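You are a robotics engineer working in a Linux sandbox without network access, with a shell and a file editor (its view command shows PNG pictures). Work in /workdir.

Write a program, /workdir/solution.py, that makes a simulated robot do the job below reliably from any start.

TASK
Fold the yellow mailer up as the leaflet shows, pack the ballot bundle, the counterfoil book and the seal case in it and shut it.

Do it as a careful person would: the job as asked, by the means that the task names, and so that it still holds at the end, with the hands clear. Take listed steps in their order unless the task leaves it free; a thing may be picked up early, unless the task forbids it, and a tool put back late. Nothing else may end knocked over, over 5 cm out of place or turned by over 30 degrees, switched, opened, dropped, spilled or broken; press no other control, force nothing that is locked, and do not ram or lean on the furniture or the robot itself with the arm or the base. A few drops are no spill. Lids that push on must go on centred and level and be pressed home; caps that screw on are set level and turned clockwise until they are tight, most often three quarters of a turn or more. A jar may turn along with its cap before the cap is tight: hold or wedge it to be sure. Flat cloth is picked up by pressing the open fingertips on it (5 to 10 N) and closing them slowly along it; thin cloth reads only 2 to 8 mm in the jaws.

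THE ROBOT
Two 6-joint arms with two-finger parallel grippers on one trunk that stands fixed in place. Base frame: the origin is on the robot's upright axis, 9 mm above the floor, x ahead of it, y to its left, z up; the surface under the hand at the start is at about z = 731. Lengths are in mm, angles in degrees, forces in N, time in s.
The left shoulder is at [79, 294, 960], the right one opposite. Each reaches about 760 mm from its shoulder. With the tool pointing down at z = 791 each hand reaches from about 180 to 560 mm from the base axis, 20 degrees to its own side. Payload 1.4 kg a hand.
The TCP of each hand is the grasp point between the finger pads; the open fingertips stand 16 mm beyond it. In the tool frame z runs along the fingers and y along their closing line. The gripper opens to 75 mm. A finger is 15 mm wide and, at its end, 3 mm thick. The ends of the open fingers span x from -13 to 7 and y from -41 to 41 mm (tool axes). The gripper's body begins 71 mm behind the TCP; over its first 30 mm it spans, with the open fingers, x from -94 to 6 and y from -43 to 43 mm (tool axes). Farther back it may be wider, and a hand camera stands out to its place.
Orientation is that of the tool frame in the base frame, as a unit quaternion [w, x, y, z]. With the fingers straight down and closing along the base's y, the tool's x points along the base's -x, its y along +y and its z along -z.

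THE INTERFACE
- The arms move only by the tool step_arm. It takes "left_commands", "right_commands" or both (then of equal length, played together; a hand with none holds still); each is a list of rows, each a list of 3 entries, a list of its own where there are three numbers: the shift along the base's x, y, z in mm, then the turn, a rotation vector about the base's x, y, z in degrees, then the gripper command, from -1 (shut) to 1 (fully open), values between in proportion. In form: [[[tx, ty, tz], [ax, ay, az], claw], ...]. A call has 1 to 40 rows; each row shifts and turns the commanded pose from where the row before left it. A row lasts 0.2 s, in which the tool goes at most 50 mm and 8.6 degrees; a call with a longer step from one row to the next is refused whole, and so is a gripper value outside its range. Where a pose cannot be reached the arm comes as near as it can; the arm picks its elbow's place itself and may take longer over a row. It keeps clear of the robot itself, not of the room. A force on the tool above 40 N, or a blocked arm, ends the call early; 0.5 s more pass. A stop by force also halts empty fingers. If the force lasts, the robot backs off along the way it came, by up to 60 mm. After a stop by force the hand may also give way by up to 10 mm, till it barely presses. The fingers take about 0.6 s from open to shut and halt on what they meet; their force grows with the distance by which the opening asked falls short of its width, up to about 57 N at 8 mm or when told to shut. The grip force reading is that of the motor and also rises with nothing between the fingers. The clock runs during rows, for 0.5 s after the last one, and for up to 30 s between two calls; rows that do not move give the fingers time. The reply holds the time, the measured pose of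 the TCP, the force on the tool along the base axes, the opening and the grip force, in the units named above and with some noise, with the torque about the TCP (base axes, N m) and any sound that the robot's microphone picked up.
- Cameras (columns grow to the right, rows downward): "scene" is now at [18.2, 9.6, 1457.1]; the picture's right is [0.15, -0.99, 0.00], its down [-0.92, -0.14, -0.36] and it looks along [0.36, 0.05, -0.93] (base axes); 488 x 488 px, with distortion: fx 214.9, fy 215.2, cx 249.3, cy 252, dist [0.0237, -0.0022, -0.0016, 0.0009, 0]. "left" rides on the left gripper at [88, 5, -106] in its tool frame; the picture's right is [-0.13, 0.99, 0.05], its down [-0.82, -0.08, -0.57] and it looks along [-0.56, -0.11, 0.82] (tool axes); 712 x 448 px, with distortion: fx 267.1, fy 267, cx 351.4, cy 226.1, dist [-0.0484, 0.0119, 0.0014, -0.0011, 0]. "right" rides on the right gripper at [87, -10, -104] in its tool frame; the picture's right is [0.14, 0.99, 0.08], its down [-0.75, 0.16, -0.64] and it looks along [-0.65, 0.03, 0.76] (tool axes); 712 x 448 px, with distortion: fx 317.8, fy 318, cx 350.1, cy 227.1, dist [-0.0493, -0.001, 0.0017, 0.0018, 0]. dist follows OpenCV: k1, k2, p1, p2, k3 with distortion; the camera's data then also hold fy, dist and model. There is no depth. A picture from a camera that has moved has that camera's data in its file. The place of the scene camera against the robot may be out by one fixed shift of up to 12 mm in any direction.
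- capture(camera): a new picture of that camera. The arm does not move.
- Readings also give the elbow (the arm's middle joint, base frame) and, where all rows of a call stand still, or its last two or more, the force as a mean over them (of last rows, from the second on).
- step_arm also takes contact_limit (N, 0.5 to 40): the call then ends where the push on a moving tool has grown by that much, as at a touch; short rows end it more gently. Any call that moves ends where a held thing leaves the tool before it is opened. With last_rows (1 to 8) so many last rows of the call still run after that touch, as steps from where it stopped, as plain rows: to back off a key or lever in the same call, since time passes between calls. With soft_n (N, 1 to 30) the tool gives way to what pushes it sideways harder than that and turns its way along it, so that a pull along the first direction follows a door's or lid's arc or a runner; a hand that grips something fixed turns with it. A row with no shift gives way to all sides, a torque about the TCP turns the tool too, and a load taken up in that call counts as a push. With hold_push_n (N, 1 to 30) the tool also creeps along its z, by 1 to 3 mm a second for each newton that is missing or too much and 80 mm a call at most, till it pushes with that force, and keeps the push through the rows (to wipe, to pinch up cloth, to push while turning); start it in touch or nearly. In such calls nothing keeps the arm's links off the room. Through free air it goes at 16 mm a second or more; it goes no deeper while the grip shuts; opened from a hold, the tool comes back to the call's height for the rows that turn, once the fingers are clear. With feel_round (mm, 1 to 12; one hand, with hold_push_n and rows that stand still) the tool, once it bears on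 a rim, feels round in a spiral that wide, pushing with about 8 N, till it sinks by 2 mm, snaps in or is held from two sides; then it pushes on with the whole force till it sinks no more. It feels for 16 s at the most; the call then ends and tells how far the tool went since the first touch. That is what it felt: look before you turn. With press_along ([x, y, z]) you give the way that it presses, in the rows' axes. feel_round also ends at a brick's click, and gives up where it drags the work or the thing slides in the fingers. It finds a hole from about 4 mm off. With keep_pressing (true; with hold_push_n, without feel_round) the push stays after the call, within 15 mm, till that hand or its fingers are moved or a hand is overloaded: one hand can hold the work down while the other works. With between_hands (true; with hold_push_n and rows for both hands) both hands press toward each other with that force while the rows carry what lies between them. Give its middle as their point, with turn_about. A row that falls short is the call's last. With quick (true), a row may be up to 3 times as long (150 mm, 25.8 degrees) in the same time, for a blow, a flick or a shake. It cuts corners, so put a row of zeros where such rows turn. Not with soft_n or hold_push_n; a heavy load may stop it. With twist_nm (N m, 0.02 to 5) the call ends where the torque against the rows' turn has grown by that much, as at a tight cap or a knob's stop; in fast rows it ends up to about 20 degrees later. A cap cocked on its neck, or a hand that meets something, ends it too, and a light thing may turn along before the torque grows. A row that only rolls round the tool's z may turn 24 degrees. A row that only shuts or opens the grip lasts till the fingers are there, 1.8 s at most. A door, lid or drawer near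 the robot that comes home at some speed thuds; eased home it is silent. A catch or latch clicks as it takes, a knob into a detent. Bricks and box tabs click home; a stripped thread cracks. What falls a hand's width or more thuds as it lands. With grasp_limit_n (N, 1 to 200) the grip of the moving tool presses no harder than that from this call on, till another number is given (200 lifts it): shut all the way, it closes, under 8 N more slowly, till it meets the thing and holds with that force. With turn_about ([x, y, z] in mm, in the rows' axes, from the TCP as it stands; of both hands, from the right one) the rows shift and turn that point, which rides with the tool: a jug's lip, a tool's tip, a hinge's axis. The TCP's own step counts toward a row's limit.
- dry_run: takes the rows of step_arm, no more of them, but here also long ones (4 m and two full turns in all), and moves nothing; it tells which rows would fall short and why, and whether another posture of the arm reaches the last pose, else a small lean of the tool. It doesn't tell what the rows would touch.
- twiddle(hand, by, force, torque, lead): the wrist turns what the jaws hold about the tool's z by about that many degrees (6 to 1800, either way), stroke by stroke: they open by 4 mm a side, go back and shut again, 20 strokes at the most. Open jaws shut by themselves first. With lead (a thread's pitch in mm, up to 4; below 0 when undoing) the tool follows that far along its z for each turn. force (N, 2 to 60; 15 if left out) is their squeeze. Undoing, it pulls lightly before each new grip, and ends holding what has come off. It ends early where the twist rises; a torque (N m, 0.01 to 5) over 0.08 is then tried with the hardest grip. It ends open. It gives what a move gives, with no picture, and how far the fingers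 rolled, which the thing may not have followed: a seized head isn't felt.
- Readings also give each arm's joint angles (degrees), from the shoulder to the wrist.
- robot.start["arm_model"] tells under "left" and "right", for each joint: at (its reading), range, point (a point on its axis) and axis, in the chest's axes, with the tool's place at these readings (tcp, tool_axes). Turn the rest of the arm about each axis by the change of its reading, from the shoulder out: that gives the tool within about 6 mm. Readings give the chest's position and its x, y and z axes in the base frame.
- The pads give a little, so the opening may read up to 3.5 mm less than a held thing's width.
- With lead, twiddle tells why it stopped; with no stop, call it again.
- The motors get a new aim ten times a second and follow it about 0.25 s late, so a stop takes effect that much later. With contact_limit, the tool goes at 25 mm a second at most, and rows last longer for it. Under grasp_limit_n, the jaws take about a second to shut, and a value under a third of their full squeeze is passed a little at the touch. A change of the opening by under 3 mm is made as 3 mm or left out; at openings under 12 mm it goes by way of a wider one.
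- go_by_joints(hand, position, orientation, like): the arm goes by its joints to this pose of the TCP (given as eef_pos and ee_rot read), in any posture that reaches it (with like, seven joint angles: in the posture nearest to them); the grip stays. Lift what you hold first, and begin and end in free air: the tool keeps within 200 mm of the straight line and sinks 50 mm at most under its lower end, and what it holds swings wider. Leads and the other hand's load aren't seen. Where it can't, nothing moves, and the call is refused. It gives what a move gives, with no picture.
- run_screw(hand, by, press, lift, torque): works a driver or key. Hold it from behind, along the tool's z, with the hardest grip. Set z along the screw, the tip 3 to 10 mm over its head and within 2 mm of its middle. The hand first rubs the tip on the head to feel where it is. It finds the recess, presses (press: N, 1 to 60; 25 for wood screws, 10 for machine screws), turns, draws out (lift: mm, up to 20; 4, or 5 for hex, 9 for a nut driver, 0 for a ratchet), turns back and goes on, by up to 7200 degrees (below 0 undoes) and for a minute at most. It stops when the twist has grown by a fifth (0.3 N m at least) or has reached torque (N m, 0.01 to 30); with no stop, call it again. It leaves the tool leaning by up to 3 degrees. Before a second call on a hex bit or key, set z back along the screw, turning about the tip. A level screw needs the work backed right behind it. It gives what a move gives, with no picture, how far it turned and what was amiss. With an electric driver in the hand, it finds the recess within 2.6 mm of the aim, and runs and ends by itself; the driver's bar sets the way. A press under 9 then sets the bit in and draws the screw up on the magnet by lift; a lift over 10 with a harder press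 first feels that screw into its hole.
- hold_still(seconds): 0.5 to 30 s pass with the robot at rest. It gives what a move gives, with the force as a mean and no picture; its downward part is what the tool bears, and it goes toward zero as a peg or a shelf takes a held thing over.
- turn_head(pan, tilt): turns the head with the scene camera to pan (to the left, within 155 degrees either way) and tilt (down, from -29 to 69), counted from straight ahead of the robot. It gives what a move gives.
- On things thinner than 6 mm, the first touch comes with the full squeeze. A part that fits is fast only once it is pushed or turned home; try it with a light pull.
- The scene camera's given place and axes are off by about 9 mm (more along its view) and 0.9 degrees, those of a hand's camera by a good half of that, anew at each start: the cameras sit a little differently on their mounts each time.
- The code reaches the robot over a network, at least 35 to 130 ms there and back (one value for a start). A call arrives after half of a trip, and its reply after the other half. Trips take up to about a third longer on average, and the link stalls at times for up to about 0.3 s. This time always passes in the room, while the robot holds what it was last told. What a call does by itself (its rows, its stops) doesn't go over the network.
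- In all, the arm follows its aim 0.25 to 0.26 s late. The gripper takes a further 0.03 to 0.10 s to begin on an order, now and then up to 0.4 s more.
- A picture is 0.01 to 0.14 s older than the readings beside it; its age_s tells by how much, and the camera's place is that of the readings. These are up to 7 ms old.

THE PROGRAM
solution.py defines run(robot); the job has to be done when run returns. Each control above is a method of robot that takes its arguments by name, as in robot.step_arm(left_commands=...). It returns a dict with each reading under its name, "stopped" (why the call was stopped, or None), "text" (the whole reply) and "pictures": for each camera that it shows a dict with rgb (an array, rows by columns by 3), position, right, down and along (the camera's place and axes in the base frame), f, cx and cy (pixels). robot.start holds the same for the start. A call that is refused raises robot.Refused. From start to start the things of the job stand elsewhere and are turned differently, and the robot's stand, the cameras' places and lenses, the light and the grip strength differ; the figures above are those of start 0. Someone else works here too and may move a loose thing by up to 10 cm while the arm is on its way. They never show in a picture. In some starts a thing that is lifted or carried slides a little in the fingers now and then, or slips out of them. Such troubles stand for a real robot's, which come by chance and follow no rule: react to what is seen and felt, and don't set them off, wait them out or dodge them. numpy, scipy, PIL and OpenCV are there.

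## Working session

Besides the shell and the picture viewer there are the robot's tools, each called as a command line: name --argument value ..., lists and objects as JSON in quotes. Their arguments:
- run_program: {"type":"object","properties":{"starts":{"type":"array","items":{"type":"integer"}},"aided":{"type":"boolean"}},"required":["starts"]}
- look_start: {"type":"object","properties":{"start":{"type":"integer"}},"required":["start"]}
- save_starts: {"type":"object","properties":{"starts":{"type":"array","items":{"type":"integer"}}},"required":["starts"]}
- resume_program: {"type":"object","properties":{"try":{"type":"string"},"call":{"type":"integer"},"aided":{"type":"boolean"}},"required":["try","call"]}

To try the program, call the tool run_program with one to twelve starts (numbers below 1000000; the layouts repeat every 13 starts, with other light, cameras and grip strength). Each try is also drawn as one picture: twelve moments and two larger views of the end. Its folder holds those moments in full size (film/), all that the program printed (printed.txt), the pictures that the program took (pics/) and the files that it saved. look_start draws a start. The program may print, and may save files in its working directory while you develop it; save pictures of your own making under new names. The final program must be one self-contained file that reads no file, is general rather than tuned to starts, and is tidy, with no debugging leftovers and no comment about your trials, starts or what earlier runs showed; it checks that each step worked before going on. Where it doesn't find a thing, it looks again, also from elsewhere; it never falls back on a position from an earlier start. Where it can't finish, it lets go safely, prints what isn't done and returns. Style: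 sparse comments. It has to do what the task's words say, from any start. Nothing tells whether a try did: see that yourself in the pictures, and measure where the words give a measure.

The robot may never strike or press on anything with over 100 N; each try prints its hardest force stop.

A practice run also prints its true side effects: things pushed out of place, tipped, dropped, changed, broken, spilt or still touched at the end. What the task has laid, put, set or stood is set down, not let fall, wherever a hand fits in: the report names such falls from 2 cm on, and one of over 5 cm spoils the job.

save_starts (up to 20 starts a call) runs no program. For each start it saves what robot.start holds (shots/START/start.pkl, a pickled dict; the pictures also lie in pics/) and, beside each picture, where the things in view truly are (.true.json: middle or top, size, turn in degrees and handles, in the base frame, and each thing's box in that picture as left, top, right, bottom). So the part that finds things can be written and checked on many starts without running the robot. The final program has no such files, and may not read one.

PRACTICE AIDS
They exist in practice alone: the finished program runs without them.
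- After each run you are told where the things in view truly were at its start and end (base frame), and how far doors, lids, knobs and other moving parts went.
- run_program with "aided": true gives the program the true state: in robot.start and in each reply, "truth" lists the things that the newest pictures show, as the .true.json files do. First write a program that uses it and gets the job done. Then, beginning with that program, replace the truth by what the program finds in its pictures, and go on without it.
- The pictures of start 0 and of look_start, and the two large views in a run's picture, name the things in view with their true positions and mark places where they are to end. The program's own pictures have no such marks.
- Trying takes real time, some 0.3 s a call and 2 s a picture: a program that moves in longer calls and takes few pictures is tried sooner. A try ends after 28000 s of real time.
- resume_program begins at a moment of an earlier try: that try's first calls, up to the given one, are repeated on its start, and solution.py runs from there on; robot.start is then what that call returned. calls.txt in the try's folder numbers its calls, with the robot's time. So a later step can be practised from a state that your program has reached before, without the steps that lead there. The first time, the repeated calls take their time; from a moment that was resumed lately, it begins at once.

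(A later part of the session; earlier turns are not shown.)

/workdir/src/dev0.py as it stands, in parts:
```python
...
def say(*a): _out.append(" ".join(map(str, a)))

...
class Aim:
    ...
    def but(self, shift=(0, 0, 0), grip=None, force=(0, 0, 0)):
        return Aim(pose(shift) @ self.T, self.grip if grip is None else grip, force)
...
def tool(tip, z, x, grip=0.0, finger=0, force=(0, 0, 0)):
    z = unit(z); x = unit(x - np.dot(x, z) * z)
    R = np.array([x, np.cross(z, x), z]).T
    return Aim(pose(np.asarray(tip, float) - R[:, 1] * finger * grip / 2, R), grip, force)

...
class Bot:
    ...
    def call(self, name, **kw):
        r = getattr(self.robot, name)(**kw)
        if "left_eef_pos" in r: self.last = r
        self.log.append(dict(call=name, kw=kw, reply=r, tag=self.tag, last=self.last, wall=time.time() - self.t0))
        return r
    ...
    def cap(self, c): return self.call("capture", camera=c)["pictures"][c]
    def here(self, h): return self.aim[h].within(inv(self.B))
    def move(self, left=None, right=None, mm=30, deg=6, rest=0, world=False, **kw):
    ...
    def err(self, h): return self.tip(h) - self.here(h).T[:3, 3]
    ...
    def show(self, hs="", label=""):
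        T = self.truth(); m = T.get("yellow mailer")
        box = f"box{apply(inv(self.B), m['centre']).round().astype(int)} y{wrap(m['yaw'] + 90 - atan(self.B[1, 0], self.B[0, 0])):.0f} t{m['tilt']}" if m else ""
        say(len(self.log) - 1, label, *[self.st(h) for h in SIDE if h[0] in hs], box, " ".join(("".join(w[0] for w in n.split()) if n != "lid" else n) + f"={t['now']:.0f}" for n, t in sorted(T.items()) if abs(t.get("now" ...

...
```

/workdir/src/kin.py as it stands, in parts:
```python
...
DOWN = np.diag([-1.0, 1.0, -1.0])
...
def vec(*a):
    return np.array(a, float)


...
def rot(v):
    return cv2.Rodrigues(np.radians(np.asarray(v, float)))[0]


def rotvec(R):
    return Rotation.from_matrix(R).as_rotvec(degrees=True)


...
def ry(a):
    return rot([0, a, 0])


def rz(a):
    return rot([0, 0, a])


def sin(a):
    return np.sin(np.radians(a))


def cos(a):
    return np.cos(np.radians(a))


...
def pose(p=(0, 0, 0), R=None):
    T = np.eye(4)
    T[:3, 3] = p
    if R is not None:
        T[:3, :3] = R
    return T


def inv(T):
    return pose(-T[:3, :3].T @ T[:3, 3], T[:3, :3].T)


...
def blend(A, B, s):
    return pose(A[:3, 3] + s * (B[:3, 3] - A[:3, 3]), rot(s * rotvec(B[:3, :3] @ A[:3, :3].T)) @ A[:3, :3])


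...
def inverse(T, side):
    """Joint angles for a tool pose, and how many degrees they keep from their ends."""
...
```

```bash
cd /workdir; cat src/dev0.py; cat exp/e4.py; cat mk.sh last.sh sheet.py crop.py; cat tmp/fitlib.py
```

```text
import pickle, time, builtins
np.set_printoptions(precision=1, suppress=True, linewidth=200)
_out = []
def say(*a): _out.append(" ".join(map(str, a)))

def reading(reply, h):
    w, x, y, z = reply[h + "_ee_rot"]
    return pose(reply[h + "_eef_pos"], Rotation.from_quat([x, y, z, w]).as_matrix())

LAG = vec(0.25, 0.9, 0.55, 0.3, 0.37, 0.35)
TIP = vec(-1, 0, 15.5)

GAIN = vec(80, 80, 80, 10, 10, 10)

class Aim:
    """Pose of the point between the fingertips, the opening, and the force to put on what they touch."""
    def __init__(self, T, grip=0.0, force=(0, 0, 0)):
        self.T, self.grip, self.force = T, grip, np.asarray(force, float)
    def within(self, F):
        return Aim(F @ self.T, self.grip, F[:3, :3] @ self.force)
    def mirrored(self, side):
        return Aim(mirrored(self.T, side), self.grip, self.force * [1, side, 1])
    def but(self, shift=(0, 0, 0), grip=None, force=(0, 0, 0)):
        return Aim(pose(shift) @ self.T, self.grip if grip is None else grip, force)
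    def toward(self, o, s):
        return Aim(blend(self.T, o.T, s), self.grip + s * (o.grip - self.grip), self.force + s * (o.force - self.force))

def tool(tip, z, x, grip=0.0, finger=0, force=(0, 0, 0)):
    z = unit(z); x = unit(x - np.dot(x, z) * z)
    R = np.array([x, np.cross(z, x), z]).T
    return Aim(pose(np.asarray(tip, float) - R[:, 1] * finger * grip / 2, R), grip, force)

class Halt(Exception): pass

class Bot:
    def __init__(self, robot):
        self.robot = robot
        self.last = robot.start
        self.off = {"left": vec(0.34, 0.48, 0.13, -0.7, 1.58, 0.8), "right": vec(-0.33, 1.4, -1.73, 1.8, 1.74, 1.8)}
        self.cmd = {h: reading(robot.start, h) for h in SIDE}
        self.aim = {h: Aim(self.at(h), min(75, robot.start[h + '_opening'])) for h in SIDE}
        self.dir = {h: np.zeros(6) for h in SIDE}
        self.grip = {h: float(np.clip(robot.start[h + "_opening"], 0, 75)) for h in SIDE}
        self.log = [dict(call="start", reply=robot.start, tag="", last=robot.start)]
        self.tag = ""
        self.t0 = time.time()
        self.B = np.eye(4)
        self.known = {}
    def call(self, name, **kw):
        r = getattr(self.robot, name)(**kw)
        if "left_eef_pos" in r: self.last = r
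        self.log.append(dict(call=name, kw=kw, reply=r, tag=self.tag, last=self.last, wall=time.time() - self.t0))
        return r
    def save(self):
        pickle.dump(self.log, open("log.pkl", "wb"))
        open("out.txt", "w").write("\n".join(_out) + "\n")
    def at(self, h): return forward(inverse(reading(self.last, h), SIDE[h])[0] + self.off[h], SIDE[h]) @ pose(TIP)
    def cap(self, c): return self.call("capture", camera=c)["pictures"][c]
    def here(self, h): return self.aim[h].within(inv(self.B))
    def move(self, left=None, right=None, mm=30, deg=6, rest=0, world=False, **kw):
        F = np.eye(4) if world else self.B
        paths = {h: [A.within(F) for A in (p if isinstance(p, list) else [p])] or [self.aim[h]] for h, p in (("left", left), ("right", right)) if p is not None}
        cur = {h: self.aim[h] for h in paths}
        steps = {h: [cur[h]] for h in paths}
        for i in range(max(map(len, paths.values()))):
            goal = {h: p[min(i, len(p) - 1)] for h, p in paths.items()}
            n = max(max(np.linalg.norm(goal[h].T[:3, 3] - cur[h].T[:3, 3]) / mm, np.linalg.norm(rotvec(goal[h].T[:3, :3] @ cur[h].T[:3, :3].T)) / deg,
                        np.linalg.norm(goal[h].force - cur[h].force) / 2, abs(goal[h].grip - cur[h].grip) / 25) for h in paths)
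            n = max(1, int(np.ceil(n)))
            for h in paths:
                steps[h] += [cur[h].toward(goal[h], (k + 1) / n) for k in range(n)]
            cur = goal
        cmds = {}
        for h in paths:
            steps[h] += [cur[h]] * rest
            iks = [inverse(A.T @ pose(-TIP), SIDE[h]) for A in steps[h]]
            w = min(iks, key=lambda k: k[1])
            if w[1] < 1: say("!! reach", self.tag, h, w)
            cmds[h] = [self.cmd[h]]
            for (q0, _), (q1, _), A in zip(iks, iks[1:], steps[h][1:]):
                self.dir[h] = np.clip(self.dir[h] + (q1 - q0) / 0.25, -1, 1)
                give = np.degrees(jacobian(q1, SIDE[h], A.T[:3, 3]).T @ A.force / 1000 / GAIN)
                cmds[h].append(forward(q1 - self.off[h] + LAG * self.dir[h] + give, SIDE[h]))
        total = len(steps[h]) - 1
        for a in range(0, total, 40):
            b = min(a + 40, total)
            rows = {h + "_commands": [[(B[:3, 3] - A[:3, 3]).tolist(), rotvec(B[:3, :3] @ A[:3, :3].T).tolist(), S.grip / 37.5 - 1] for A, B, S in zip(cmds[h][a:b], cmds[h][a + 1:b + 1], steps[h][a + 1:b + 1])] for h in paths}
            r = self.call("step_arm", **rows, quick=True, **kw)
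            extra = [l for l in r["text"].split("\n") if not l.startswith(("t:", "left_", "right_", "chest", "head pan", "left joints allow", "right joints allow", "stops so"))]
            if extra or r["stopped"]: say("  >>", len(self.log) - 1, self.tag, extra)
            if r["stopped"] or "out of reach" in r["text"]:
                for h in paths: self.cmd[h] = reading(r, h); self.aim[h] = Aim(self.at(h), steps[h][b].grip)
                self.log[-1]["cmd"] = dict(self.cmd)
                raise Halt()
            for h in paths: self.cmd[h] = cmds[h][b]; self.aim[h] = steps[h][b]
            self.log[-1].update(cmd=dict(self.cmd), aim={h: A.T for h, A in self.aim.items()}, at={h: self.at(h) for h in SIDE}, B=self.B)
        return r
    def tip(self, h): return (inv(self.B) @ self.at(h))[:3, 3]
    def err(self, h): return self.tip(h) - self.here(h).T[:3, 3]
    def st(self, h):
        return f"{h[0]}{self.tip(h)} e{self.err(h)} F{(self.B[:3, :3].T @ self.last[h + '_ft_force']).round().astype(int)}"
    def truth(self):
        return {t["name"].replace("yellow mailer ", ""): t for t in self.log[-1]["reply"].get("truth", [])}
    def show(self, hs="", label=""):
        T = self.truth(); m = T.get("yellow mailer")
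        box = f"box{apply(inv(self.B), m['centre']).round().astype(int)} y{wrap(m['yaw'] + 90 - atan(self.B[1, 0], self.B[0, 0])):.0f} t{m['tilt']}" if m else ""
        say(len(self.log) - 1, label, *[self.st(h) for h in SIDE if h[0] in hs], box, " ".join(("".join(w[0] for w in n.split()) if n != "lid" else n) + f"={t['now']:.0f}" for n, t in sorted(T.items()) if abs(t.get("now", 0)) > 0.5))

def run(robot):
    b = Bot(robot)
    try:
        main(b)
    except Halt:
        b.cap('left'); b.cap('right'); b.cap('scene'); b.show('lr', 'HALT')
    finally:
        say("wall", round(time.time() - b.t0))
        b.save()
def main(b):
    b.B=pose([376.4,-17.4,732.7],rz(-7.6))
    for u,tops in((-96,(60,90,120,150,175)),(96,(175,))):
      H=lambda z,f=0:tool([u/2,-90,z],[0.15,0.3,-1],[-1,-0.7,0],force=[0,0,-f])
      b.move(right=[b.here('right').but([0,0,30]),H(30),H(10)]);b.move(right=H(0,12),mm=5)
      Lf=lambda v,z,t=45,f=(0,0,0):tool([u,v,z],[0.2*(u>0),-sin(t),-cos(t)],[-1,0,0],20,1,f)
      arc=lambda a,r:Lf(105+r*cos(a)+2*sin(a),r*sin(a)-3*cos(a),45-max(0,a-45)*.15)
      b.move(left=Lf(178,90))
      for t,f in((10,3),(10,5),(0,5),(20,5),(10,8)):
        b.move(left=Lf(173,15,t))
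        b.move(left=Lf(173,-10,t),mm=4); b.show('l',(t,f))
        z0=-10+b.err('left')[2]
        b.move(left=[Lf(173,z0,t,[0,0,-1.5]),Lf(167,z0,t,[0,-2,-1.5]),Lf(166,z0,t,[0,-f,-1.5])],mm=4); b.show('l')
        for aa in((0,10),(20,30,40,50)):
          b.move(left=[Lf(105+61*cos(a),61*sin(a)+z0,t+a*.3,rx(a)@[0,-f,0.5]) for a in aa],mm=3); b.show('l')
        if max(t.get('now',0) for t in b.truth().values())>30: break
      else: return
      b.move(left=[Lf(180,40,20),Lf(180,0)],mm=15); b.show('l')
      prev=3
      for top in tops:
        b.move(left=[arc(a,50) for a in np.linspace(prev,top,10)],mm=8); b.show('l',top)
        if top==175: b.cap('left')
        if u>0: b.move(left=Lf(60,3,25,[0,0,-8]),mm=5);b.call('hold_still',seconds=10); b.show('l')
        prev=max(10,top-130)
        b.move(left=[arc(a,52) for a in np.linspace(top,prev,6)],mm=15); b.show('',('back',prev))
        if top>=150: b.call('hold_still',seconds=5); b.show()
      b.move(left=Lf(178,90))
    b.cap('left');b.cap('scene'); b.show()
#!/bin/bash
cat src/kin.py src/dev0.py "$@" > solution.py && python3 -m py_compile solution.py
#!/bin/bash
d=$(ls -dt runs/*/ | head -1); echo $d; cat $d/out.txt | cut -c1-${1:-220}
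import sys,pickle,numpy as np,cv2,glob
# usage: sheet.py run [cols] [scale] [from] [to] [cams]
def rundir(a): 
    return a if '/' in a else sorted(glob.glob(f'runs/{a}*'))[-1]
d=rundir(sys.argv[1]); L=pickle.load(open(d+'/log.pkl','rb'))
cols=int(sys.argv[2]) if len(sys.argv)>2 else 4; sc=float(sys.argv[3]) if len(sys.argv)>3 else .6
a=int(sys.argv[4]) if len(sys.argv)>4 else 1; z=int(sys.argv[5]) if len(sys.argv)>5 else 99999
cams=sys.argv[6] if len(sys.argv)>6 else 'lrs'
ims=[]
for i,e in enumerate(L):
    if a<=i<=z:
        for c,p in e['reply'].get('pictures',{}).items():
            if c[0] not in cams: continue
            im=p['rgb']
            if c=='scene': im=cv2.resize(im[95:284,94:394],(712,448),interpolation=cv2.INTER_CUBIC)
            else: im=im[::-1,::-1]
            im=(255*(im/255.)**0.7).astype(np.uint8)
            im=cv2.resize(im,None,fx=sc,fy=sc,interpolation=cv2.INTER_AREA if sc<1 else cv2.INTER_CUBIC)
            cv2.putText(im,f"{i} {c[0]} {e['tag']}",(4,14),0,.5,(0,255,255),1);ims.append(im)
while len(ims)%cols: ims.append(ims[0]*0)
W=np.vstack([np.hstack(ims[i:i+cols]) for i in range(0,len(ims),cols)])
cv2.imwrite('tmp/a.png',W[...,::-1]);print(d,W.shape)
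import sys,pickle,numpy as np,cv2,glob
# usage: crop.py run scale idx:x0,y0,x1,y1 ...   (coordinates in the turned picture)
d=sorted(glob.glob(f'runs/{sys.argv[1]}*'))[-1]; L=pickle.load(open(d+'/log.pkl','rb'));sc=float(sys.argv[2]);ims=[]
for a in sys.argv[3:]:
    i,_,r=a.partition(':'); c,p=list(L[int(i)]['reply']['pictures'].items())[0]; im=p['rgb'] if c=='scene' else p['rgb'][::-1,::-1]
    if r: x0,y0,x1,y1=map(int,r.split(','));im=im[y0:y1,x0:x1]
    im=(255*(im/255.)**0.7).astype(np.uint8)
    ims.append(cv2.resize(im,None,fx=sc,fy=sc,interpolation=cv2.INTER_CUBIC))
H=max(i.shape[0] for i in ims)
cv2.imwrite('tmp/a.png',np.hstack([np.pad(i,((0,H-i.shape[0]),(0,4),(0,0))) for i in ims])[...,::-1])
exec(open('src/kin.py').read());exec(open('src/cam.py').read());exec(open('src/dev0.py').read())
HALF=[(-129,0),(-132,7.5),(-139.5,10.5),(-139.5,105),(-138,105),(-136,143),(-123,165),(-71,165),(-68.5,162),None,(-66.5,166),(-66.5,181.3),(-62.5,181.3),(-62,258),(62,258),(62.5,181.3),(66.5,181.3),(66.5,166),None,(68.5,162),(71,165),(123,165),(136,143),(137.5,115),None,(146,115),(156,131),(173,147),(195,160),(240,160),(263,97),(269.3,97),(269.3,92),(318,91),(330,85),(335,73),(335,0)]
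def samples(step=4):
    P,N=[],[]
    for a,b in zip(HALF,HALF[1:]):
        if a is None or b is None: continue
        a,b=vec(*a),vec(*b);n=int(np.linalg.norm(b-a)/step)
        if n<2: continue
        t=unit(b-a)
        for k in range(n): 
            p=a+(b-a)*(k+.5)/n
            if p[1]>255 and 18<abs(p[0])<50: continue
            for s in (1,-1): P.append([p[0],s*p[1],1.5]);N.append([-t[1],s*t[0],0])
    for s in(1,-1):
        for u in (24,29,34,39,44):
            for su in (1,-1):
                P+= [[u*su,s*99.3,1.5],[u*su,s*103.7,1.5]];N+=[[0,s,0],[0,-s,0]]
    return np.array(P),np.array(N)
def hand_mask(v,T,opening,grow=12):
    m=np.zeros(v.rgb.shape[:2],np.uint8);o=opening/2
    for s in(1,-1):
        pts=[(x,s*y,z) for xs,t,z in(((-8,4),3,16),((-35,7),8,-22),((-62,9),27,-68)) for x in xs for y in(o,o+t)]
        cv2.fillConvexPoly(m,cv2.convexHull(v.project(apply(T,pts)).astype(np.int32)),1)
    pts=[(x,y,z) for x in(-94,8) for y in(-o-27,o+27) for z in(-60,-110)]
    cv2.fillConvexPoly(m,cv2.convexHull(v.project(apply(T,pts)).astype(np.int32)),1)
    return cv2.dilate(m,cv2.getStructuringElement(cv2.MORPH_ELLIPSE,(2*grow+1,)*2))>0
def feature(rgb):
    f=cv2.GaussianBlur(rgb.astype(np.float32),(0,0),.7)
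    return np.maximum(f[...,1]-f[...,2],0)+15
def samp(im,px): return cv2.remap(im,px[...,0].astype(np.float32),px[...,1].astype(np.float32),cv2.INTER_LINEAR,borderValue=np.nan)
def matches(v,F,T,P,N,rng):
    a=v.project(P,T);t=v.project(P+np.cross(N,[0,0,1]),T)-a;n=np.c_[-t[:,1],t[:,0]];n/=np.linalg.norm(n,axis=1)[:,None]
    n*=np.sign(np.sum(n*(v.project(P+N,T)-a),1))[:,None]
    d=np.arange(-rng-2,rng+2.01,.5)
    S=samp(F,a[:,None]+n[:,None]*d[:,None])
    G=(S[:,:-4]-S[:,4:]);ok=np.isfinite(S[:,len(d)//2]);G=np.nan_to_num(G/np.nanmax(np.nan_to_num(S,nan=1),1)[:,None]);d=d[2:-2]
    k=np.argmax((G*np.exp(-.5*(d/rng)**2))[:,1:-1],1)+1;i=np.arange(len(k))
    k=np.clip(k+(G[i,k+1]>G[i,k])-(G[i,k-1]>G[i,k])*1,1,len(d)-2)
    g0,g1,g2=G[i,k-1],G[i,k],G[i,k+1]
    ok&=(g1>.15)&(g1>=g0)&(g1>=g2)&(g0>0)&(g2>0)&(apply(inv(T),P)[:,2]>30)
    off=d[k]+.25*(g0-g2)/np.minimum(g0-2*g1+g2,-1e-6)
    return ok,a+n*off[:,None],n
def fit(v,mask,B,T):
    P,N=samples();P=apply(B,P);N=N@B[:3,:3].T
    F=feature(v.rgb);F[mask]=np.nan
    T0=T.copy();x=np.zeros(6)
    mk=lambda x:T0@pose(x[:3],rot(x[3:]))
    for rng in(30,24,16,10,6,4,2.5,2,2):
        ok,m,n=matches(v,F,mk(x),P,N,rng)
        sc=rng/4
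        def res(x):
            r=np.sum((v.project(P[ok],mk(x))-m[ok])*n[ok],1)/sc
            return np.r_[np.sign(r)*np.sqrt(np.log1p(r*r)),x/vec(10,10,10,3,3,3)]
        x=least_squares(res,x,max_nfev=15).x
    r=np.sum((v.project(P[ok],mk(x))-m[ok])*n[ok],1)
    return mk(x),ok.sum(),np.sqrt(np.mean(r*r))
```

View /workdir/start0/pics/000_scene.png

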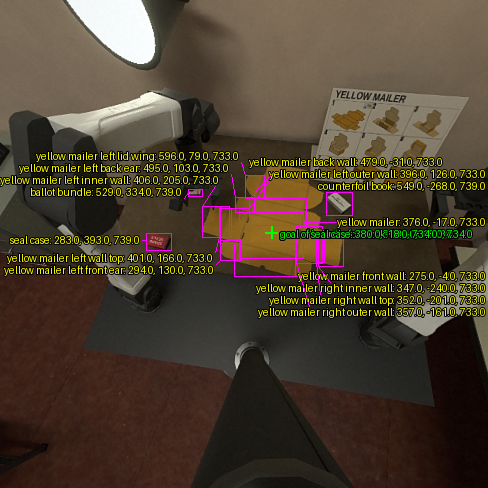

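```bash
cd /workdir; cat > exp/e6.py <<'EOF'
def main(b):
    b.B=pose([376.4,-17.4,732.7],rz(-7.6))
    H=lambda z,f=0,u=15,v=15:tool([u,v,z],[0.1,0.8,-1],[-0.3,-1,0],force=[0,0,-f])
    b.move(right=[b.here('right').but([0,0,30]),H(30),H(10)]);b.move(right=H(2,12),mm=5)
    b.cap('scene')
    Lf=lambda u,z,f=(0,0,0),t=8,v=35:tool([u,v,z],[sin(t),-0.25,-cos(t)],[0,1,0],0,0,f)
    b.move(left=[Lf(-149,90),Lf(-149,15)])
    b.move(left=Lf(-149,-10),mm=4); b.show('lr')
    z0=-10+b.err('left')[2]
    f=8
    b.move(left=[Lf(-149,z0,[0,0,-1.5]),Lf(-143,z0,[2,0,-1.5]),Lf(-142,z0,[f,0,-1.5])],mm=4); b.show('l')
    for aa in((0,10),(20,30),(40,50,60)):
        b.move(left=[Lf(-69.5-72*cos(a),72*sin(a)+z0,ry(a)@[f*(1-a/90),0,1]) for a in aa],mm=3); b.show('l')
    b.cap('left');b.cap('right')
    b.move(left=[Lf(-85,58,v=45),Lf(-72,55,v=70)],mm=5); b.show('l')
    b.move(right=[H(2,0),H(15),H(15,0,45,-80),H(2,12,45,-80)],mm=10); b.show('lr')
    arc=lambda a,r=55:Lf(-66.5-r*cos(a)-4.5*sin(a),r*sin(a)-1.5*cos(a)+z0+1.5,t=0,v=70)
    def free(label):
        b.move(left=[arc(a) for a in np.linspace(top,90,4)]+[Lf(-100,40,v=70),Lf(-148,15,v=70)],mm=12); b.show('',label)
    for top,hold in((90,0),(90,20),(120,0),(120,20),(145,0),(145,20),(170,0),(170,20)):
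        b.move(left=[Lf(-143,15,v=70),Lf(-125,35,v=70),Lf(-100,50,v=70)]+[arc(a) for a in np.linspace(90,top,5)],mm=8); b.show('l',(top,hold))
        if hold: b.call('hold_still',seconds=hold)
        free('rest')
    b.cap('left');b.cap('scene'); b.show()
EOF
./mk.sh exp/e6.py
```

```text
(no output)
```

run_program --starts '[0]' --aided true

```text
start 0: the program ran to its end; ended at 11 s after 7 calls; force stops 0; side effects: returns is still touched; picture: runs/015_start0/film.png
truly, at the start (base frame, mm): yellow mailer middle [376.0, -17.0, 733.0], turned -98.0 degrees; ballot bundle middle [529.0, 334.0, 739.0], turned 98.0 degrees; yellow mailer inside top [380.0, -18.0, 734.0], turned -98.0 degrees; counterfoil book middle [549.0, -268.0, 739.0], turned 46.0 degrees; seal case middle [283.0, 393.0, 739.0], turned 85.0 degrees; yellow mailer left inner wall middle [406.0, 205.0, 733.0], turned to 0.0 degrees (shut 90.0, open 0.0); yellow mailer left wall top middle [401.0, 166.0, 733.0], turned to 0.0 degrees (shut 90.0, open 0.0); yellow mailer left front ear middle [294.0, 130.0, 733.0], turned to -0.0 degrees (shut 90.0, open 0.0); yellow mailer left outer wall middle [396.0, 126.0, 733.0], turned to 0.0 degrees (shut 90.0, open 0.0); yellow mailer left back ear middle [495.0, 103.0, 733.0], turned to 0.0 degrees (shut 90.0, open 0.0); yellow mailer front wall middle [275.0, -4.0, 733.0], turned to 0.0 degrees (shut 90.0, open 0.0); yellow mailer right inner wall middle [347.0, -240.0, 733.0], turned to 0.0 degrees (shut 90.0, open 0.0); yellow mailer right wall top middle [352.0, -201.0, 733.0], turned to 0.0 degrees (shut 90.0, open 0.0); yellow mailer back wall middle [479.0, -31.0, 733.0], turned to 0.0 degrees (shut 90.0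, open 0.0); yellow mailer left lid wing middle [596.0, 79.0, 733.0], turned to 0.0 degrees (shut 90.0, open 0.0); yellow mailer right outer wall middle [357.0, -161.0, 733.0], turned to -0.0 degrees (shut 90.0, open 0.0)
truly, at the end (base frame, mm): yellow mailer middle [377.0, -17.0, 733.0], turned -98.0 degrees; ballot bundle middle [529.0, 334.0, 739.0], turned 98.0 degrees; yellow mailer inside top [381.0, -18.0, 734.0], turned -98.0 degrees; seal case middle [283.0, 393.0, 739.0], turned 85.0 degrees; yellow mailer front wall middle [275.0, -4.0, 733.0], turned to 0.0 degrees (shut 90.0, open 0.0); yellow mailer back wall middle [479.0, -31.0, 733.0], turned to 0.0 degrees (shut 90.0, open 0.0); yellow mailer left front ear middle [294.0, 130.0, 733.0], turned to -0.0 degrees (shut 90.0, open 0.0); yellow mailer right outer wall middle [357.0, -161.0, 733.0], turned to -0.0 degrees (shut 90.0, open 0.0); yellow mailer left outer wall middle [396.0, 126.0, 733.0], turned to 0.0 degrees (shut 90.0, open 0.0); yellow mailer right back ear middle [460.0, -165.0, 733.0], turned to -0.0 degrees (shut 90.0, open 0.0); yellow mailer left back ear middle [495.0, 103.0, 733.0], turned to -0.0 degrees (shut 90.0, open 0.0); yellow mailer right front ear middle [258.0, -138.0, 733.0], turned to 0.0 degrees (shut 90.0, open 0.0); yellow mailer right wall top middle [352.0, -201.0, 733.0], turned to 0.0 degrees (shut 90.0, open 0.0); yellow mailer left wall top middle [401.0, 166.0, 733.0], turned to 0.0 degrees (shut 90.0, open 0.0); yellow mailer lid middle [579.0, -44.0, 733.0], turned to -0.0 degrees (shut 90.0, open 0.0); yellow mailer right inner wall middle [347.0, -239.0, 733.0], turned to 0.0 degrees (shut 90.0, open 0.0)
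truly, parts that move: yellow mailer left inner wall turns from 90 (shut) to 0 (open) degrees: 0 at the start, 0 to 0 on the way, 0 at the end; yellow mailer left wall top turns from 90 (shut) to 0 (open) degrees: 0 at the start, 0 to 0 on the way, 0 at the end; yellow mailer left front ear turns from 90 (shut) to 0 (open) degrees: -0 at the start, -0 to -0 on the way, -0 at the end; yellow mailer left outer wall turns from 90 (shut) to 0 (open) degrees: 0 at the start, 0 to 0 on the way, 0 at the end; yellow mailer left back ear turns from 90 (shut) to 0 (open) degrees: 0 at the start, 0 to 0 on the way, -0 at the end; yellow mailer front wall turns from 90 (shut) to 0 (open) degrees: 0 at the start, 0 to 0 on the way, 0 at the end; yellow mailer right inner wall turns from 90 (shut) to 0 (open) degrees: 0 at the start, 0 to 0 on the way, 0 at the end; yellow mailer right wall top turns from 90 (shut) to 0 (open) degrees: 0 at the start, 0 to 0 on the way, 0 at the end
```

```bash
cd /workdir; ./last.sh
```

```text
runs/015_start0/
  >> 4  ["left hand out of reach, approached as far as the arm can: row 20 (row 20: the arm would meet the robot's body; short by 12.0 mm and 0.0 degrees)"]
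7 HALT l[-150.9   37.7   26.7] e[0. 0. 0.] F[1 0 1] r[11.1 12.7  3.3] e[-3.9 -2.3  1.3] F[ 0 -2 17] box[1 0 0] y-0 t0 
wall 13
```

View /workdir/runs/015_start0/film.png

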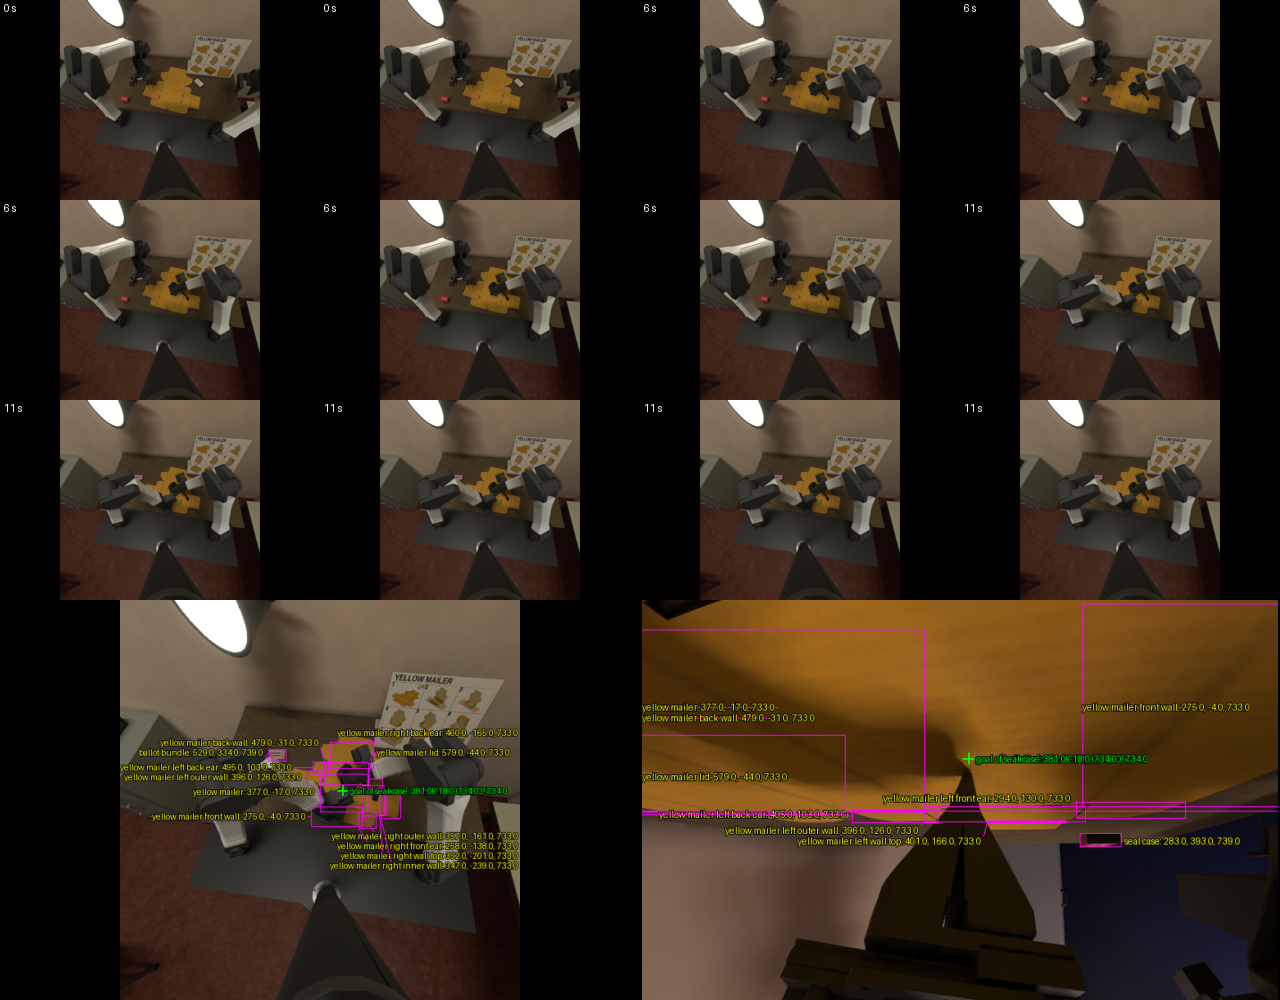

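```bash
cd /workdir; ls runs/015_start0 runs/015_start0/film; grep -l dry_run exp/*; python3 -c "
from PIL import Image;import glob
for f in sorted(glob.glob('runs/015_start0/film/*'))[-3:]: print(f,Image.open(f).size)"
```

```text
runs/015_start0:
calls.txt
film
film.png
log.pkl
out.txt
pics
printed.txt
solution.py

runs/015_start0/film:
00_0s.png
01_0s.png
02_6s.png
03_6s.png
04_6s.png
05_6s.png
06_6s.png
07_11s.png
08_11s.png
09_11s.png
10_11s.png
11_11s.png
runs/015_start0/film/09_11s.png (640, 400)
runs/015_start0/film/10_11s.png (640, 400)
runs/015_start0/film/11_11s.png (640, 400)
```

```bash
cd /workdir; cat > exp/e7.py <<'EOF'
def main(b):
    rng=np.random.default_rng(0)
    def rows(Ts): return [[(B[:3,3]-A[:3,3]).tolist(), rotvec(B[:3,:3]@A[:3,:3].T).tolist(), -1] for A,B in zip(Ts,Ts[1:])]
    for k in range(6):
        y=[0,100,0,0,200,-50][k]; z=[750,750,850,750,750,750][k]
        R=tool([0,0,0],[0,0,-1],[[-1,0,0],[-1,0,0],[-1,0,0],[0,1,0],[0,1,0],[0,1,0]][k]).T[:3,:3]
        Ts=[b.cmd['left']]+[pose([x,y,z],R) for x in np.arange(360,165,-5)]
        t=time.time()
        r=b.call('dry_run',left_commands=rows(Ts))
        say(k,time.time()-t,list(r.keys()),r['text'][:700])
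EOF
./mk.sh exp/e7.py
```

```text
(no output)
```

run_program --starts '[0]' --aided true

```text
start 0: the program ran to its end; ended at 0 s after 6 calls; force stops 0; side effects: none; picture: runs/016_start0/film.png
truly, at the start (base frame, mm): yellow mailer middle [376.0, -17.0, 733.0], turned -98.0 degrees; ballot bundle middle [529.0, 334.0, 739.0], turned 98.0 degrees; yellow mailer inside top [380.0, -18.0, 734.0], turned -98.0 degrees; counterfoil book middle [549.0, -268.0, 739.0], turned 46.0 degrees; seal case middle [283.0, 393.0, 739.0], turned 85.0 degrees; yellow mailer left inner wall middle [406.0, 205.0, 733.0], turned to 0.0 degrees (shut 90.0, open 0.0); yellow mailer left wall top middle [401.0, 166.0, 733.0], turned to 0.0 degrees (shut 90.0, open 0.0); yellow mailer left front ear middle [294.0, 130.0, 733.0], turned to -0.0 degrees (shut 90.0, open 0.0); yellow mailer left outer wall middle [396.0, 126.0, 733.0], turned to 0.0 degrees (shut 90.0, open 0.0); yellow mailer left back ear middle [495.0, 103.0, 733.0], turned to 0.0 degrees (shut 90.0, open 0.0); yellow mailer front wall middle [275.0, -4.0, 733.0], turned to 0.0 degrees (shut 90.0, open 0.0); yellow mailer right inner wall middle [347.0, -240.0, 733.0], turned to 0.0 degrees (shut 90.0, open 0.0); yellow mailer right wall top middle [352.0, -201.0, 733.0], turned to 0.0 degrees (shut 90.0, open 0.0); yellow mailer back wall middle [479.0, -31.0, 733.0], turned to 0.0 degrees (shut 90.0, open 0.0); yellow mailer left lid wing middle [596.0, 79.0, 733.0], turned to 0.0 degrees (shut 90.0, open 0.0); yellow mailer right outer wall middle [357.0, -161.0, 733.0], turned to -0.0 degrees (shut 90.0, open 0.0)
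truly, at the end (base frame, mm): yellow mailer middle [376.0, -17.0, 733.0], turned -98.0 degrees; ballot bundle middle [529.0, 334.0, 739.0], turned 98.0 degrees; yellow mailer inside top [380.0, -18.0, 734.0], turned -98.0 degrees; counterfoil book middle [549.0, -268.0, 739.0], turned 46.0 degrees; seal case middle [283.0, 393.0, 739.0], turned 85.0 degrees; yellow mailer left inner wall middle [406.0, 205.0, 733.0], turned to 0.0 degrees (shut 90.0, open 0.0); yellow mailer left wall top middle [401.0, 166.0, 733.0], turned to 0.0 degrees (shut 90.0, open 0.0); yellow mailer left front ear middle [294.0, 130.0, 733.0], turned to -0.0 degrees (shut 90.0, open 0.0); yellow mailer left outer wall middle [396.0, 126.0, 733.0], turned to 0.0 degrees (shut 90.0, open 0.0); yellow mailer left back ear middle [495.0, 103.0, 733.0], turned to 0.0 degrees (shut 90.0, open 0.0); yellow mailer front wall middle [275.0, -4.0, 733.0], turned to 0.0 degrees (shut 90.0, open 0.0); yellow mailer right inner wall middle [347.0, -240.0, 733.0], turned to 0.0 degrees (shut 90.0, open 0.0); yellow mailer right wall top middle [352.0, -201.0, 733.0], turned to 0.0 degrees (shut 90.0, open 0.0); yellow mailer back wall middle [479.0, -31.0, 733.0], turned to 0.0 degrees (shut 90.0, open 0.0); yellow mailer left lid wing middle [596.0, 79.0, 733.0], turned to 0.0 degrees (shut 90.0, open 0.0); yellow mailer right outer wall middle [357.0, -161.0, 733.0], turned to -0.0 degrees (shut 90.0, open 0.0)
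truly, parts that move: yellow mailer left inner wall turns from 90 (shut) to 0 (open) degrees: 0 at the start, 0 to 0 on the way, 0 at the end; yellow mailer left wall top turns from 90 (shut) to 0 (open) degrees: 0 at the start, 0 to 0 on the way, 0 at the end; yellow mailer left front ear turns from 90 (shut) to 0 (open) degrees: -0 at the start, -0 to -0 on the way, -0 at the end; yellow mailer left outer wall turns from 90 (shut) to 0 (open) degrees: 0 at the start, 0 to 0 on the way, 0 at the end; yellow mailer left back ear turns from 90 (shut) to 0 (open) degrees: 0 at the start, 0 to 0 on the way, 0 at the end; yellow mailer front wall turns from 90 (shut) to 0 (open) degrees: 0 at the start, 0 to 0 on the way, 0 at the end; yellow mailer right inner wall turns from 90 (shut) to 0 (open) degrees: 0 at the start, 0 to 0 on the way, 0 at the end; yellow mailer right wall top turns from 90 (shut) to 0 (open) degrees: 0 at the start, 0 to 0 on the way, 0 at the end
```

```bash
cd /workdir; ./last.sh 900
```

```text
runs/016_start0/
0 0.21770834922790527 ['stopped', 'text', 'left hand would fall short', 'truth', 'pictures'] left hand would fall short: row 23, 24, 25, 26, 27, 28, 29, 30, 31, 32, 33, 34, 35, 36, 37, 38, 39 (row 23: the arm would meet the robot's body; short by 4.0 mm and 0.0 degrees; no clear posture reaches the last pose from here; it does with the tool turned by [-11.0, 11.0, 0.0] degrees about the base axes)
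1 0.20565056800842285 ['stopped', 'text', 'left hand would fall short', 'truth', 'pictures'] left hand would fall short: row 23, 24, 25, 26, 27, 28, 29, 30, 31, 32, 33, 34, 35, 36, 37, 38, 39 (row 23: the arm would meet the robot's body; short by 4.0 mm and 0.0 degrees; no clear posture reaches the last pose from here; it does with the tool turned by [-11.0, 11.0, 0.0] degrees about the base axes)
2 0.1223752498626709 ['stopped', 'text', 'every row is in reach', 'truth', 'pictures'] every row is in reach
3 0.1771867275238037 ['stopped', 'text', 'left hand would fall short', 'truth', 'pictures'] left hand would fall short: row 29, 30, 31, 32, 33, 34, 35, 36, 37, 38, 39 (row 29: the arm would meet the robot's body; short by 7.0 mm and 0.0 degrees; no clear posture reaches the last pose from here)
4 0.17772293090820312 ['stopped', 'text', 'left hand would fall short', 'truth', 'pictures'] left hand would fall short: row 29, 30, 31, 32, 33, 34, 35, 36, 37, 38, 39 (row 29: the arm would meet the robot's body; short by 7.0 mm and 0.0 degrees; no clear posture reaches the last pose from here)
5 0.17195701599121094 ['stopped', 'text', 'left hand would fall short', 'truth', 'pictures'] left hand would fall short: row 29, 30, 31, 32, 33, 34, 35, 36, 37, 38, 39 (row 29: the arm would meet the robot's body; short by 7.0 mm and 0.0 degrees; no clear posture reaches the last pose from here)
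wall 1
```

```bash
cd /workdir; cat > exp/e7.py <<'EOF'
def main(b):
    rng=np.random.default_rng(0)
    def rows(Ts,g=-1): return [[(B[:3,3]-A[:3,3]).tolist(), rotvec(B[:3,:3]@A[:3,:3].T).tolist(), g] for A,B in zip(Ts,Ts[1:])]
    def rR(m=80):
        t=rng.uniform(0,m);a=rng.uniform(0,360);c=rng.uniform(0,360)
        return rot([t*cos(a),t*sin(a),0])@rz(c)@DOWN
    D=[]
    while len(D)<500:
        R=rR();y=rng.uniform(-100,200);z=rng.uniform(700,860)
        Ts=[pose([x,y,z],R) for x in np.linspace(400,150,39)]
        Ts=[T for T in Ts if inverse(T,1)[1]>2]
        if len(Ts)<30: continue
        try: r=b.robot.dry_run(left_commands=rows([b.cmd['left']]+Ts))
        except b.robot.Refused as e: say(e); continue
        D.append((Ts,None,r['text']))
    while len(D)<1400:
        Tr=pose([rng.uniform(300,480),rng.uniform(-100,50),rng.uniform(740,800)],rR(60))
        if inverse(Tr,-1)[1]<3: continue
        for _ in range(30):
            R=rR(60);a=rng.uniform(0,180);o=rng.uniform(-40,40,3)
            Ts=[pose(Tr[:3,3]+o+d*vec(cos(a),sin(a),0),R) for d in np.linspace(220,-30,39)]
            Ts=[T for T in Ts if inverse(T,1)[1]>2 and T[0,3]>270]
            if len(Ts)>=28: break
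        else: continue
        try: r=b.robot.dry_run(left_commands=rows([b.cmd['left']]+Ts),right_commands=rows([b.cmd['right']]+[Tr]*len(Ts)))
        except b.robot.Refused as e: say(e); continue
        D.append((Ts,Tr,r['text']))
    pickle.dump(D,open('dry.pkl','wb'))
EOF
./mk.sh exp/e7.py
```

```text
(no output)
```

run_program --starts '[0]' --aided true

```text
start 0: the program ran to its end; ended at 93 s after 1400 calls; force stops 0; side effects: none; picture: runs/017_start0/film.png
truly, at the start (base frame, mm): yellow mailer middle [376.0, -17.0, 733.0], turned -98.0 degrees; ballot bundle middle [529.0, 334.0, 739.0], turned 98.0 degrees; yellow mailer inside top [380.0, -18.0, 734.0], turned -98.0 degrees; counterfoil book middle [549.0, -268.0, 739.0], turned 46.0 degrees; seal case middle [283.0, 393.0, 739.0], turned 85.0 degrees; yellow mailer left inner wall middle [406.0, 205.0, 733.0], turned to 0.0 degrees (shut 90.0, open 0.0); yellow mailer left wall top middle [401.0, 166.0, 733.0], turned to 0.0 degrees (shut 90.0, open 0.0); yellow mailer left front ear middle [294.0, 130.0, 733.0], turned to -0.0 degrees (shut 90.0, open 0.0); yellow mailer left outer wall middle [396.0, 126.0, 733.0], turned to 0.0 degrees (shut 90.0, open 0.0); yellow mailer left back ear middle [495.0, 103.0, 733.0], turned to 0.0 degrees (shut 90.0, open 0.0); yellow mailer front wall middle [275.0, -4.0, 733.0], turned to 0.0 degrees (shut 90.0, open 0.0); yellow mailer right inner wall middle [347.0, -240.0, 733.0], turned to 0.0 degrees (shut 90.0, open 0.0); yellow mailer right wall top middle [352.0, -201.0, 733.0], turned to 0.0 degrees (shut 90.0, open 0.0); yellow mailer back wall middle [479.0, -31.0, 733.0], turned to 0.0 degrees (shut 90.0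, open 0.0); yellow mailer left lid wing middle [596.0, 79.0, 733.0], turned to 0.0 degrees (shut 90.0, open 0.0); yellow mailer right outer wall middle [357.0, -161.0, 733.0], turned to -0.0 degrees (shut 90.0, open 0.0)
truly, at the end (base frame, mm): yellow mailer middle [376.0, -17.0, 733.0], turned -98.0 degrees; ballot bundle middle [529.0, 334.0, 739.0], turned 98.0 degrees; yellow mailer inside top [380.0, -18.0, 734.0], turned -98.0 degrees; counterfoil book middle [549.0, -268.0, 739.0], turned 46.0 degrees; seal case middle [283.0, 393.0, 739.0], turned 85.0 degrees; yellow mailer left inner wall middle [406.0, 205.0, 733.0], turned to 0.0 degrees (shut 90.0, open 0.0); yellow mailer left wall top middle [401.0, 166.0, 733.0], turned to 0.0 degrees (shut 90.0, open 0.0); yellow mailer left front ear middle [294.0, 130.0, 733.0], turned to -0.0 degrees (shut 90.0, open 0.0); yellow mailer left outer wall middle [396.0, 126.0, 733.0], turned to 0.0 degrees (shut 90.0, open 0.0); yellow mailer left back ear middle [495.0, 103.0, 733.0], turned to 0.0 degrees (shut 90.0, open 0.0); yellow mailer front wall middle [275.0, -4.0, 733.0], turned to 0.0 degrees (shut 90.0, open 0.0); yellow mailer right inner wall middle [347.0, -240.0, 733.0], turned to 0.0 degrees (shut 90.0, open 0.0); yellow mailer right wall top middle [352.0, -201.0, 733.0], turned to 0.0 degrees (shut 90.0, open 0.0); yellow mailer back wall middle [479.0, -31.0, 733.0], turned to 0.0 degrees (shut 90.0, open 0.0); yellow mailer left lid wing middle [596.0, 79.0, 733.0], turned to 0.0 degrees (shut 90.0, open 0.0); yellow mailer right outer wall middle [357.0, -161.0, 733.0], turned to -0.0 degrees (shut 90.0, open 0.0)
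truly, parts that move: yellow mailer left inner wall turns from 90 (shut) to 0 (open) degrees: 0 at the start, 0 to 0 on the way, 0 at the end; yellow mailer left wall top turns from 90 (shut) to 0 (open) degrees: 0 at the start, 0 to 0 on the way, 0 at the end; yellow mailer left front ear turns from 90 (shut) to 0 (open) degrees: -0 at the start, -0 to -0 on the way, -0 at the end; yellow mailer left outer wall turns from 90 (shut) to 0 (open) degrees: 0 at the start, 0 to 0 on the way, 0 at the end; yellow mailer left back ear turns from 90 (shut) to 0 (open) degrees: 0 at the start, 0 to 0 on the way, 0 at the end; yellow mailer front wall turns from 90 (shut) to 0 (open) degrees: 0 at the start, 0 to 0 on the way, 0 at the end; yellow mailer right inner wall turns from 90 (shut) to 0 (open) degrees: 0 at the start, 0 to 0 on the way, 0 at the end; yellow mailer right wall top turns from 90 (shut) to 0 (open) degrees: 0 at the start, 0 to 0 on the way, 0 at the end
```

```bash
cd /workdir; ./last.sh 300 | tail -3; python3 - <<'EOF'
import pickle,re,collections
D=pickle.load(open('runs/017_start0/dry.pkl','rb'))
C=collections.Counter((t[1] is None,re.sub(r'[-\d.]+(, )?','',t[2])[:150]) for t in D)
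for k,v in C.most_common(14): print(v,k)
EOF
```

```text
runs/017_start0/
wall 349
657 (False, 'left hand would fall short: row  (row : the arm would meet the other arm; short by  mm and  degrees; another posture of the arm reaches the last pose)')
495 (True, "left hand would fall short: row  (row : the arm would meet the robot's body; short by  mm and  degrees; no clear posture reaches the last pose from he")
121 (False, 'every row is in reach')
73 (False, "left hand would fall short: row  (row : the arm would meet the robot's body; short by  mm and  degrees; another posture of the arm reaches the last po")
17 (False, 'left hand would fall short: row  (row : the arm would meet the other arm; short by  mm and  degrees; no clear posture reaches the last pose from here;')
13 (False, 'right hand would fall short: row  (row : the arm would meet the other arm; short by  mm and  degrees; another posture of the arm reaches the last pose')
11 (False, "left hand would fall short: row  (row : the arm would meet the robot's body; short by  mm and  degrees; no clear posture reaches the last pose from he")
5 (False, "right hand would fall short: row  (row : the arm would meet the robot's body; short by  mm and  degrees; no clear posture reaches the last pose from h")
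3 (True, 'left hand would fall short: row  (row : joint  at its end ( is at the shoulder); short by  mm and  degrees; no clear posture reaches the last pose fro')
2 (True, 'every row is in reach')
2 (False, 'left hand would fall short: row  (row : joint  at its end ( is at the shoulder); short by  mm and  degrees; another posture of the arm reaches the las')
1 (False, 'left hand would fall short: row  (row : the arm would meet the other arm; short by  mm and  degrees; no clear posture reaches the last pose from here)')
```

```bash
cd /workdir; cat > tmp/coll.py <<'EOF'
exec(open('src/kin.py').read())
import pickle,re
np.set_printoptions(precision=0,suppress=True,linewidth=200)
D=pickle.load(open('runs/017_start0/dry.pkl','rb'))
A=[];H=[]
for Ts,Tr,t in D:
    m=re.match(r'left hand would fall short: row (\d+).*?\(row \d+: (.*?); short by ([\d.]+)',t)
    if not m or 'right hand' in t: continue
    k=int(m[1])
    if k<3: continue
    T=blend(Ts[k-2],Ts[k-1],.5)
    if 'body' in m[2]: A.append(T)
    elif 'other' in m[2]: H.append((T,Tr))
A=np.array(A);print(len(A),len(H))
rel=np.array([inv(a)@b for a,b in H])
S0=[[-2,0,8,6],[-10,0,-15,14],[-22,0,-45,26],[88,0,-108,25],[80,20,-108,20],[80,-20,-108,20],[45,0,-110,18],[-44,0,-125,35],[-44,0,-166,38]]
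for x in(-78,-44,-10):
    for y in(-34,34): S0.append([x,y,-86,17])
S0=np.array(S0,float)
def dist(p):
    S=p[3:].reshape(-1,4)
    P=np.einsum('nij,kj->nki',A[:,:3,:3],S[:,:3])+A[:,None,:3,3]
    dx=P[...,0]-p[0];dz=np.maximum(p[1]-P[...,2],P[...,2]-p[2])
    d1=(np.hypot(np.maximum(dx,0),np.maximum(dz,0))+np.minimum(np.maximum(dx,dz),0)-S[:,3]).min(1)
    Q=np.einsum('nij,kj->nki',rel[:,:3,:3],S[:,:3])+rel[:,None,:3,3]
    d2=(np.linalg.norm(Q[:,:,None]-S[None,None,:,:3],axis=-1)-S[:,3][:,None]-S[:,3]).min((1,2))
    return d1,d2
p0=np.r_[148,830,890,S0.ravel()]
def res(p):
    d=np.r_[dist(p)]/3
    return np.r_[np.sign(d)*np.sqrt(np.log1p(d*d)),(p-p0)/np.r_[10,50,50,np.ones(len(p)-3)*12]]
p=least_squares(lambda p:np.r_[np.r_[dist(p)]/10,(p-p0)/np.r_[10,50,50,np.ones(len(p)-3)*6]],p0,loss='soft_l1',max_nfev=40).x
p=least_squares(res,p,max_nfev=60).x
print(p[:3]);print(p[3:].reshape(-1,4).round().astype(int).tolist())
for d in dist(p): print(np.percentile(d,[0,1,5,25,50,75,95,99,100]))
EOF
python3 tmp/coll.py
```

```text
497 537
[156. 790. 860.]
[[21, 12, 9, 10], [-12, -3, -22, 6], [-21, -53, -14, 12], [98, 8, -125, 11], [73, 25, -105, 12], [62, -23, -95, 8], [35, -2, -122, 11], [-54, 0, -119, 5], [-50, 4, -179, 36], [-89, -55, -62, 14], [-94, 46, -80, 17], [-40, -51, -92, 6], [-44, 35, -93, 8], [7, -56, -59, 11], [-10, 63, -52, 14]]
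[-27. -16.  -9.  -3.   0.   3.  11.  26.  41.]
[-21. -17. -12.  -4.   0.   5.  28.  51.  67.]
```

```bash
cd /workdir; sed -i 's/t=8,v=35:tool(\[u,v,z\],\[sin(t),-0.25,-cos(t)\],\[0,1,0\]/t=3,v=35:tool([u,v,z],[sin(t),-0.15,-cos(t)],[-0.1,1,0]/' exp/e6.py; ./mk.sh exp/e6.py; grep -n "t=3" exp/e6.py
```

```text
6:    Lf=lambda u,z,f=(0,0,0),t=3,v=35:tool([u,v,z],[sin(t),-0.15,-cos(t)],[-0.1,1,0],0,0,f)
```

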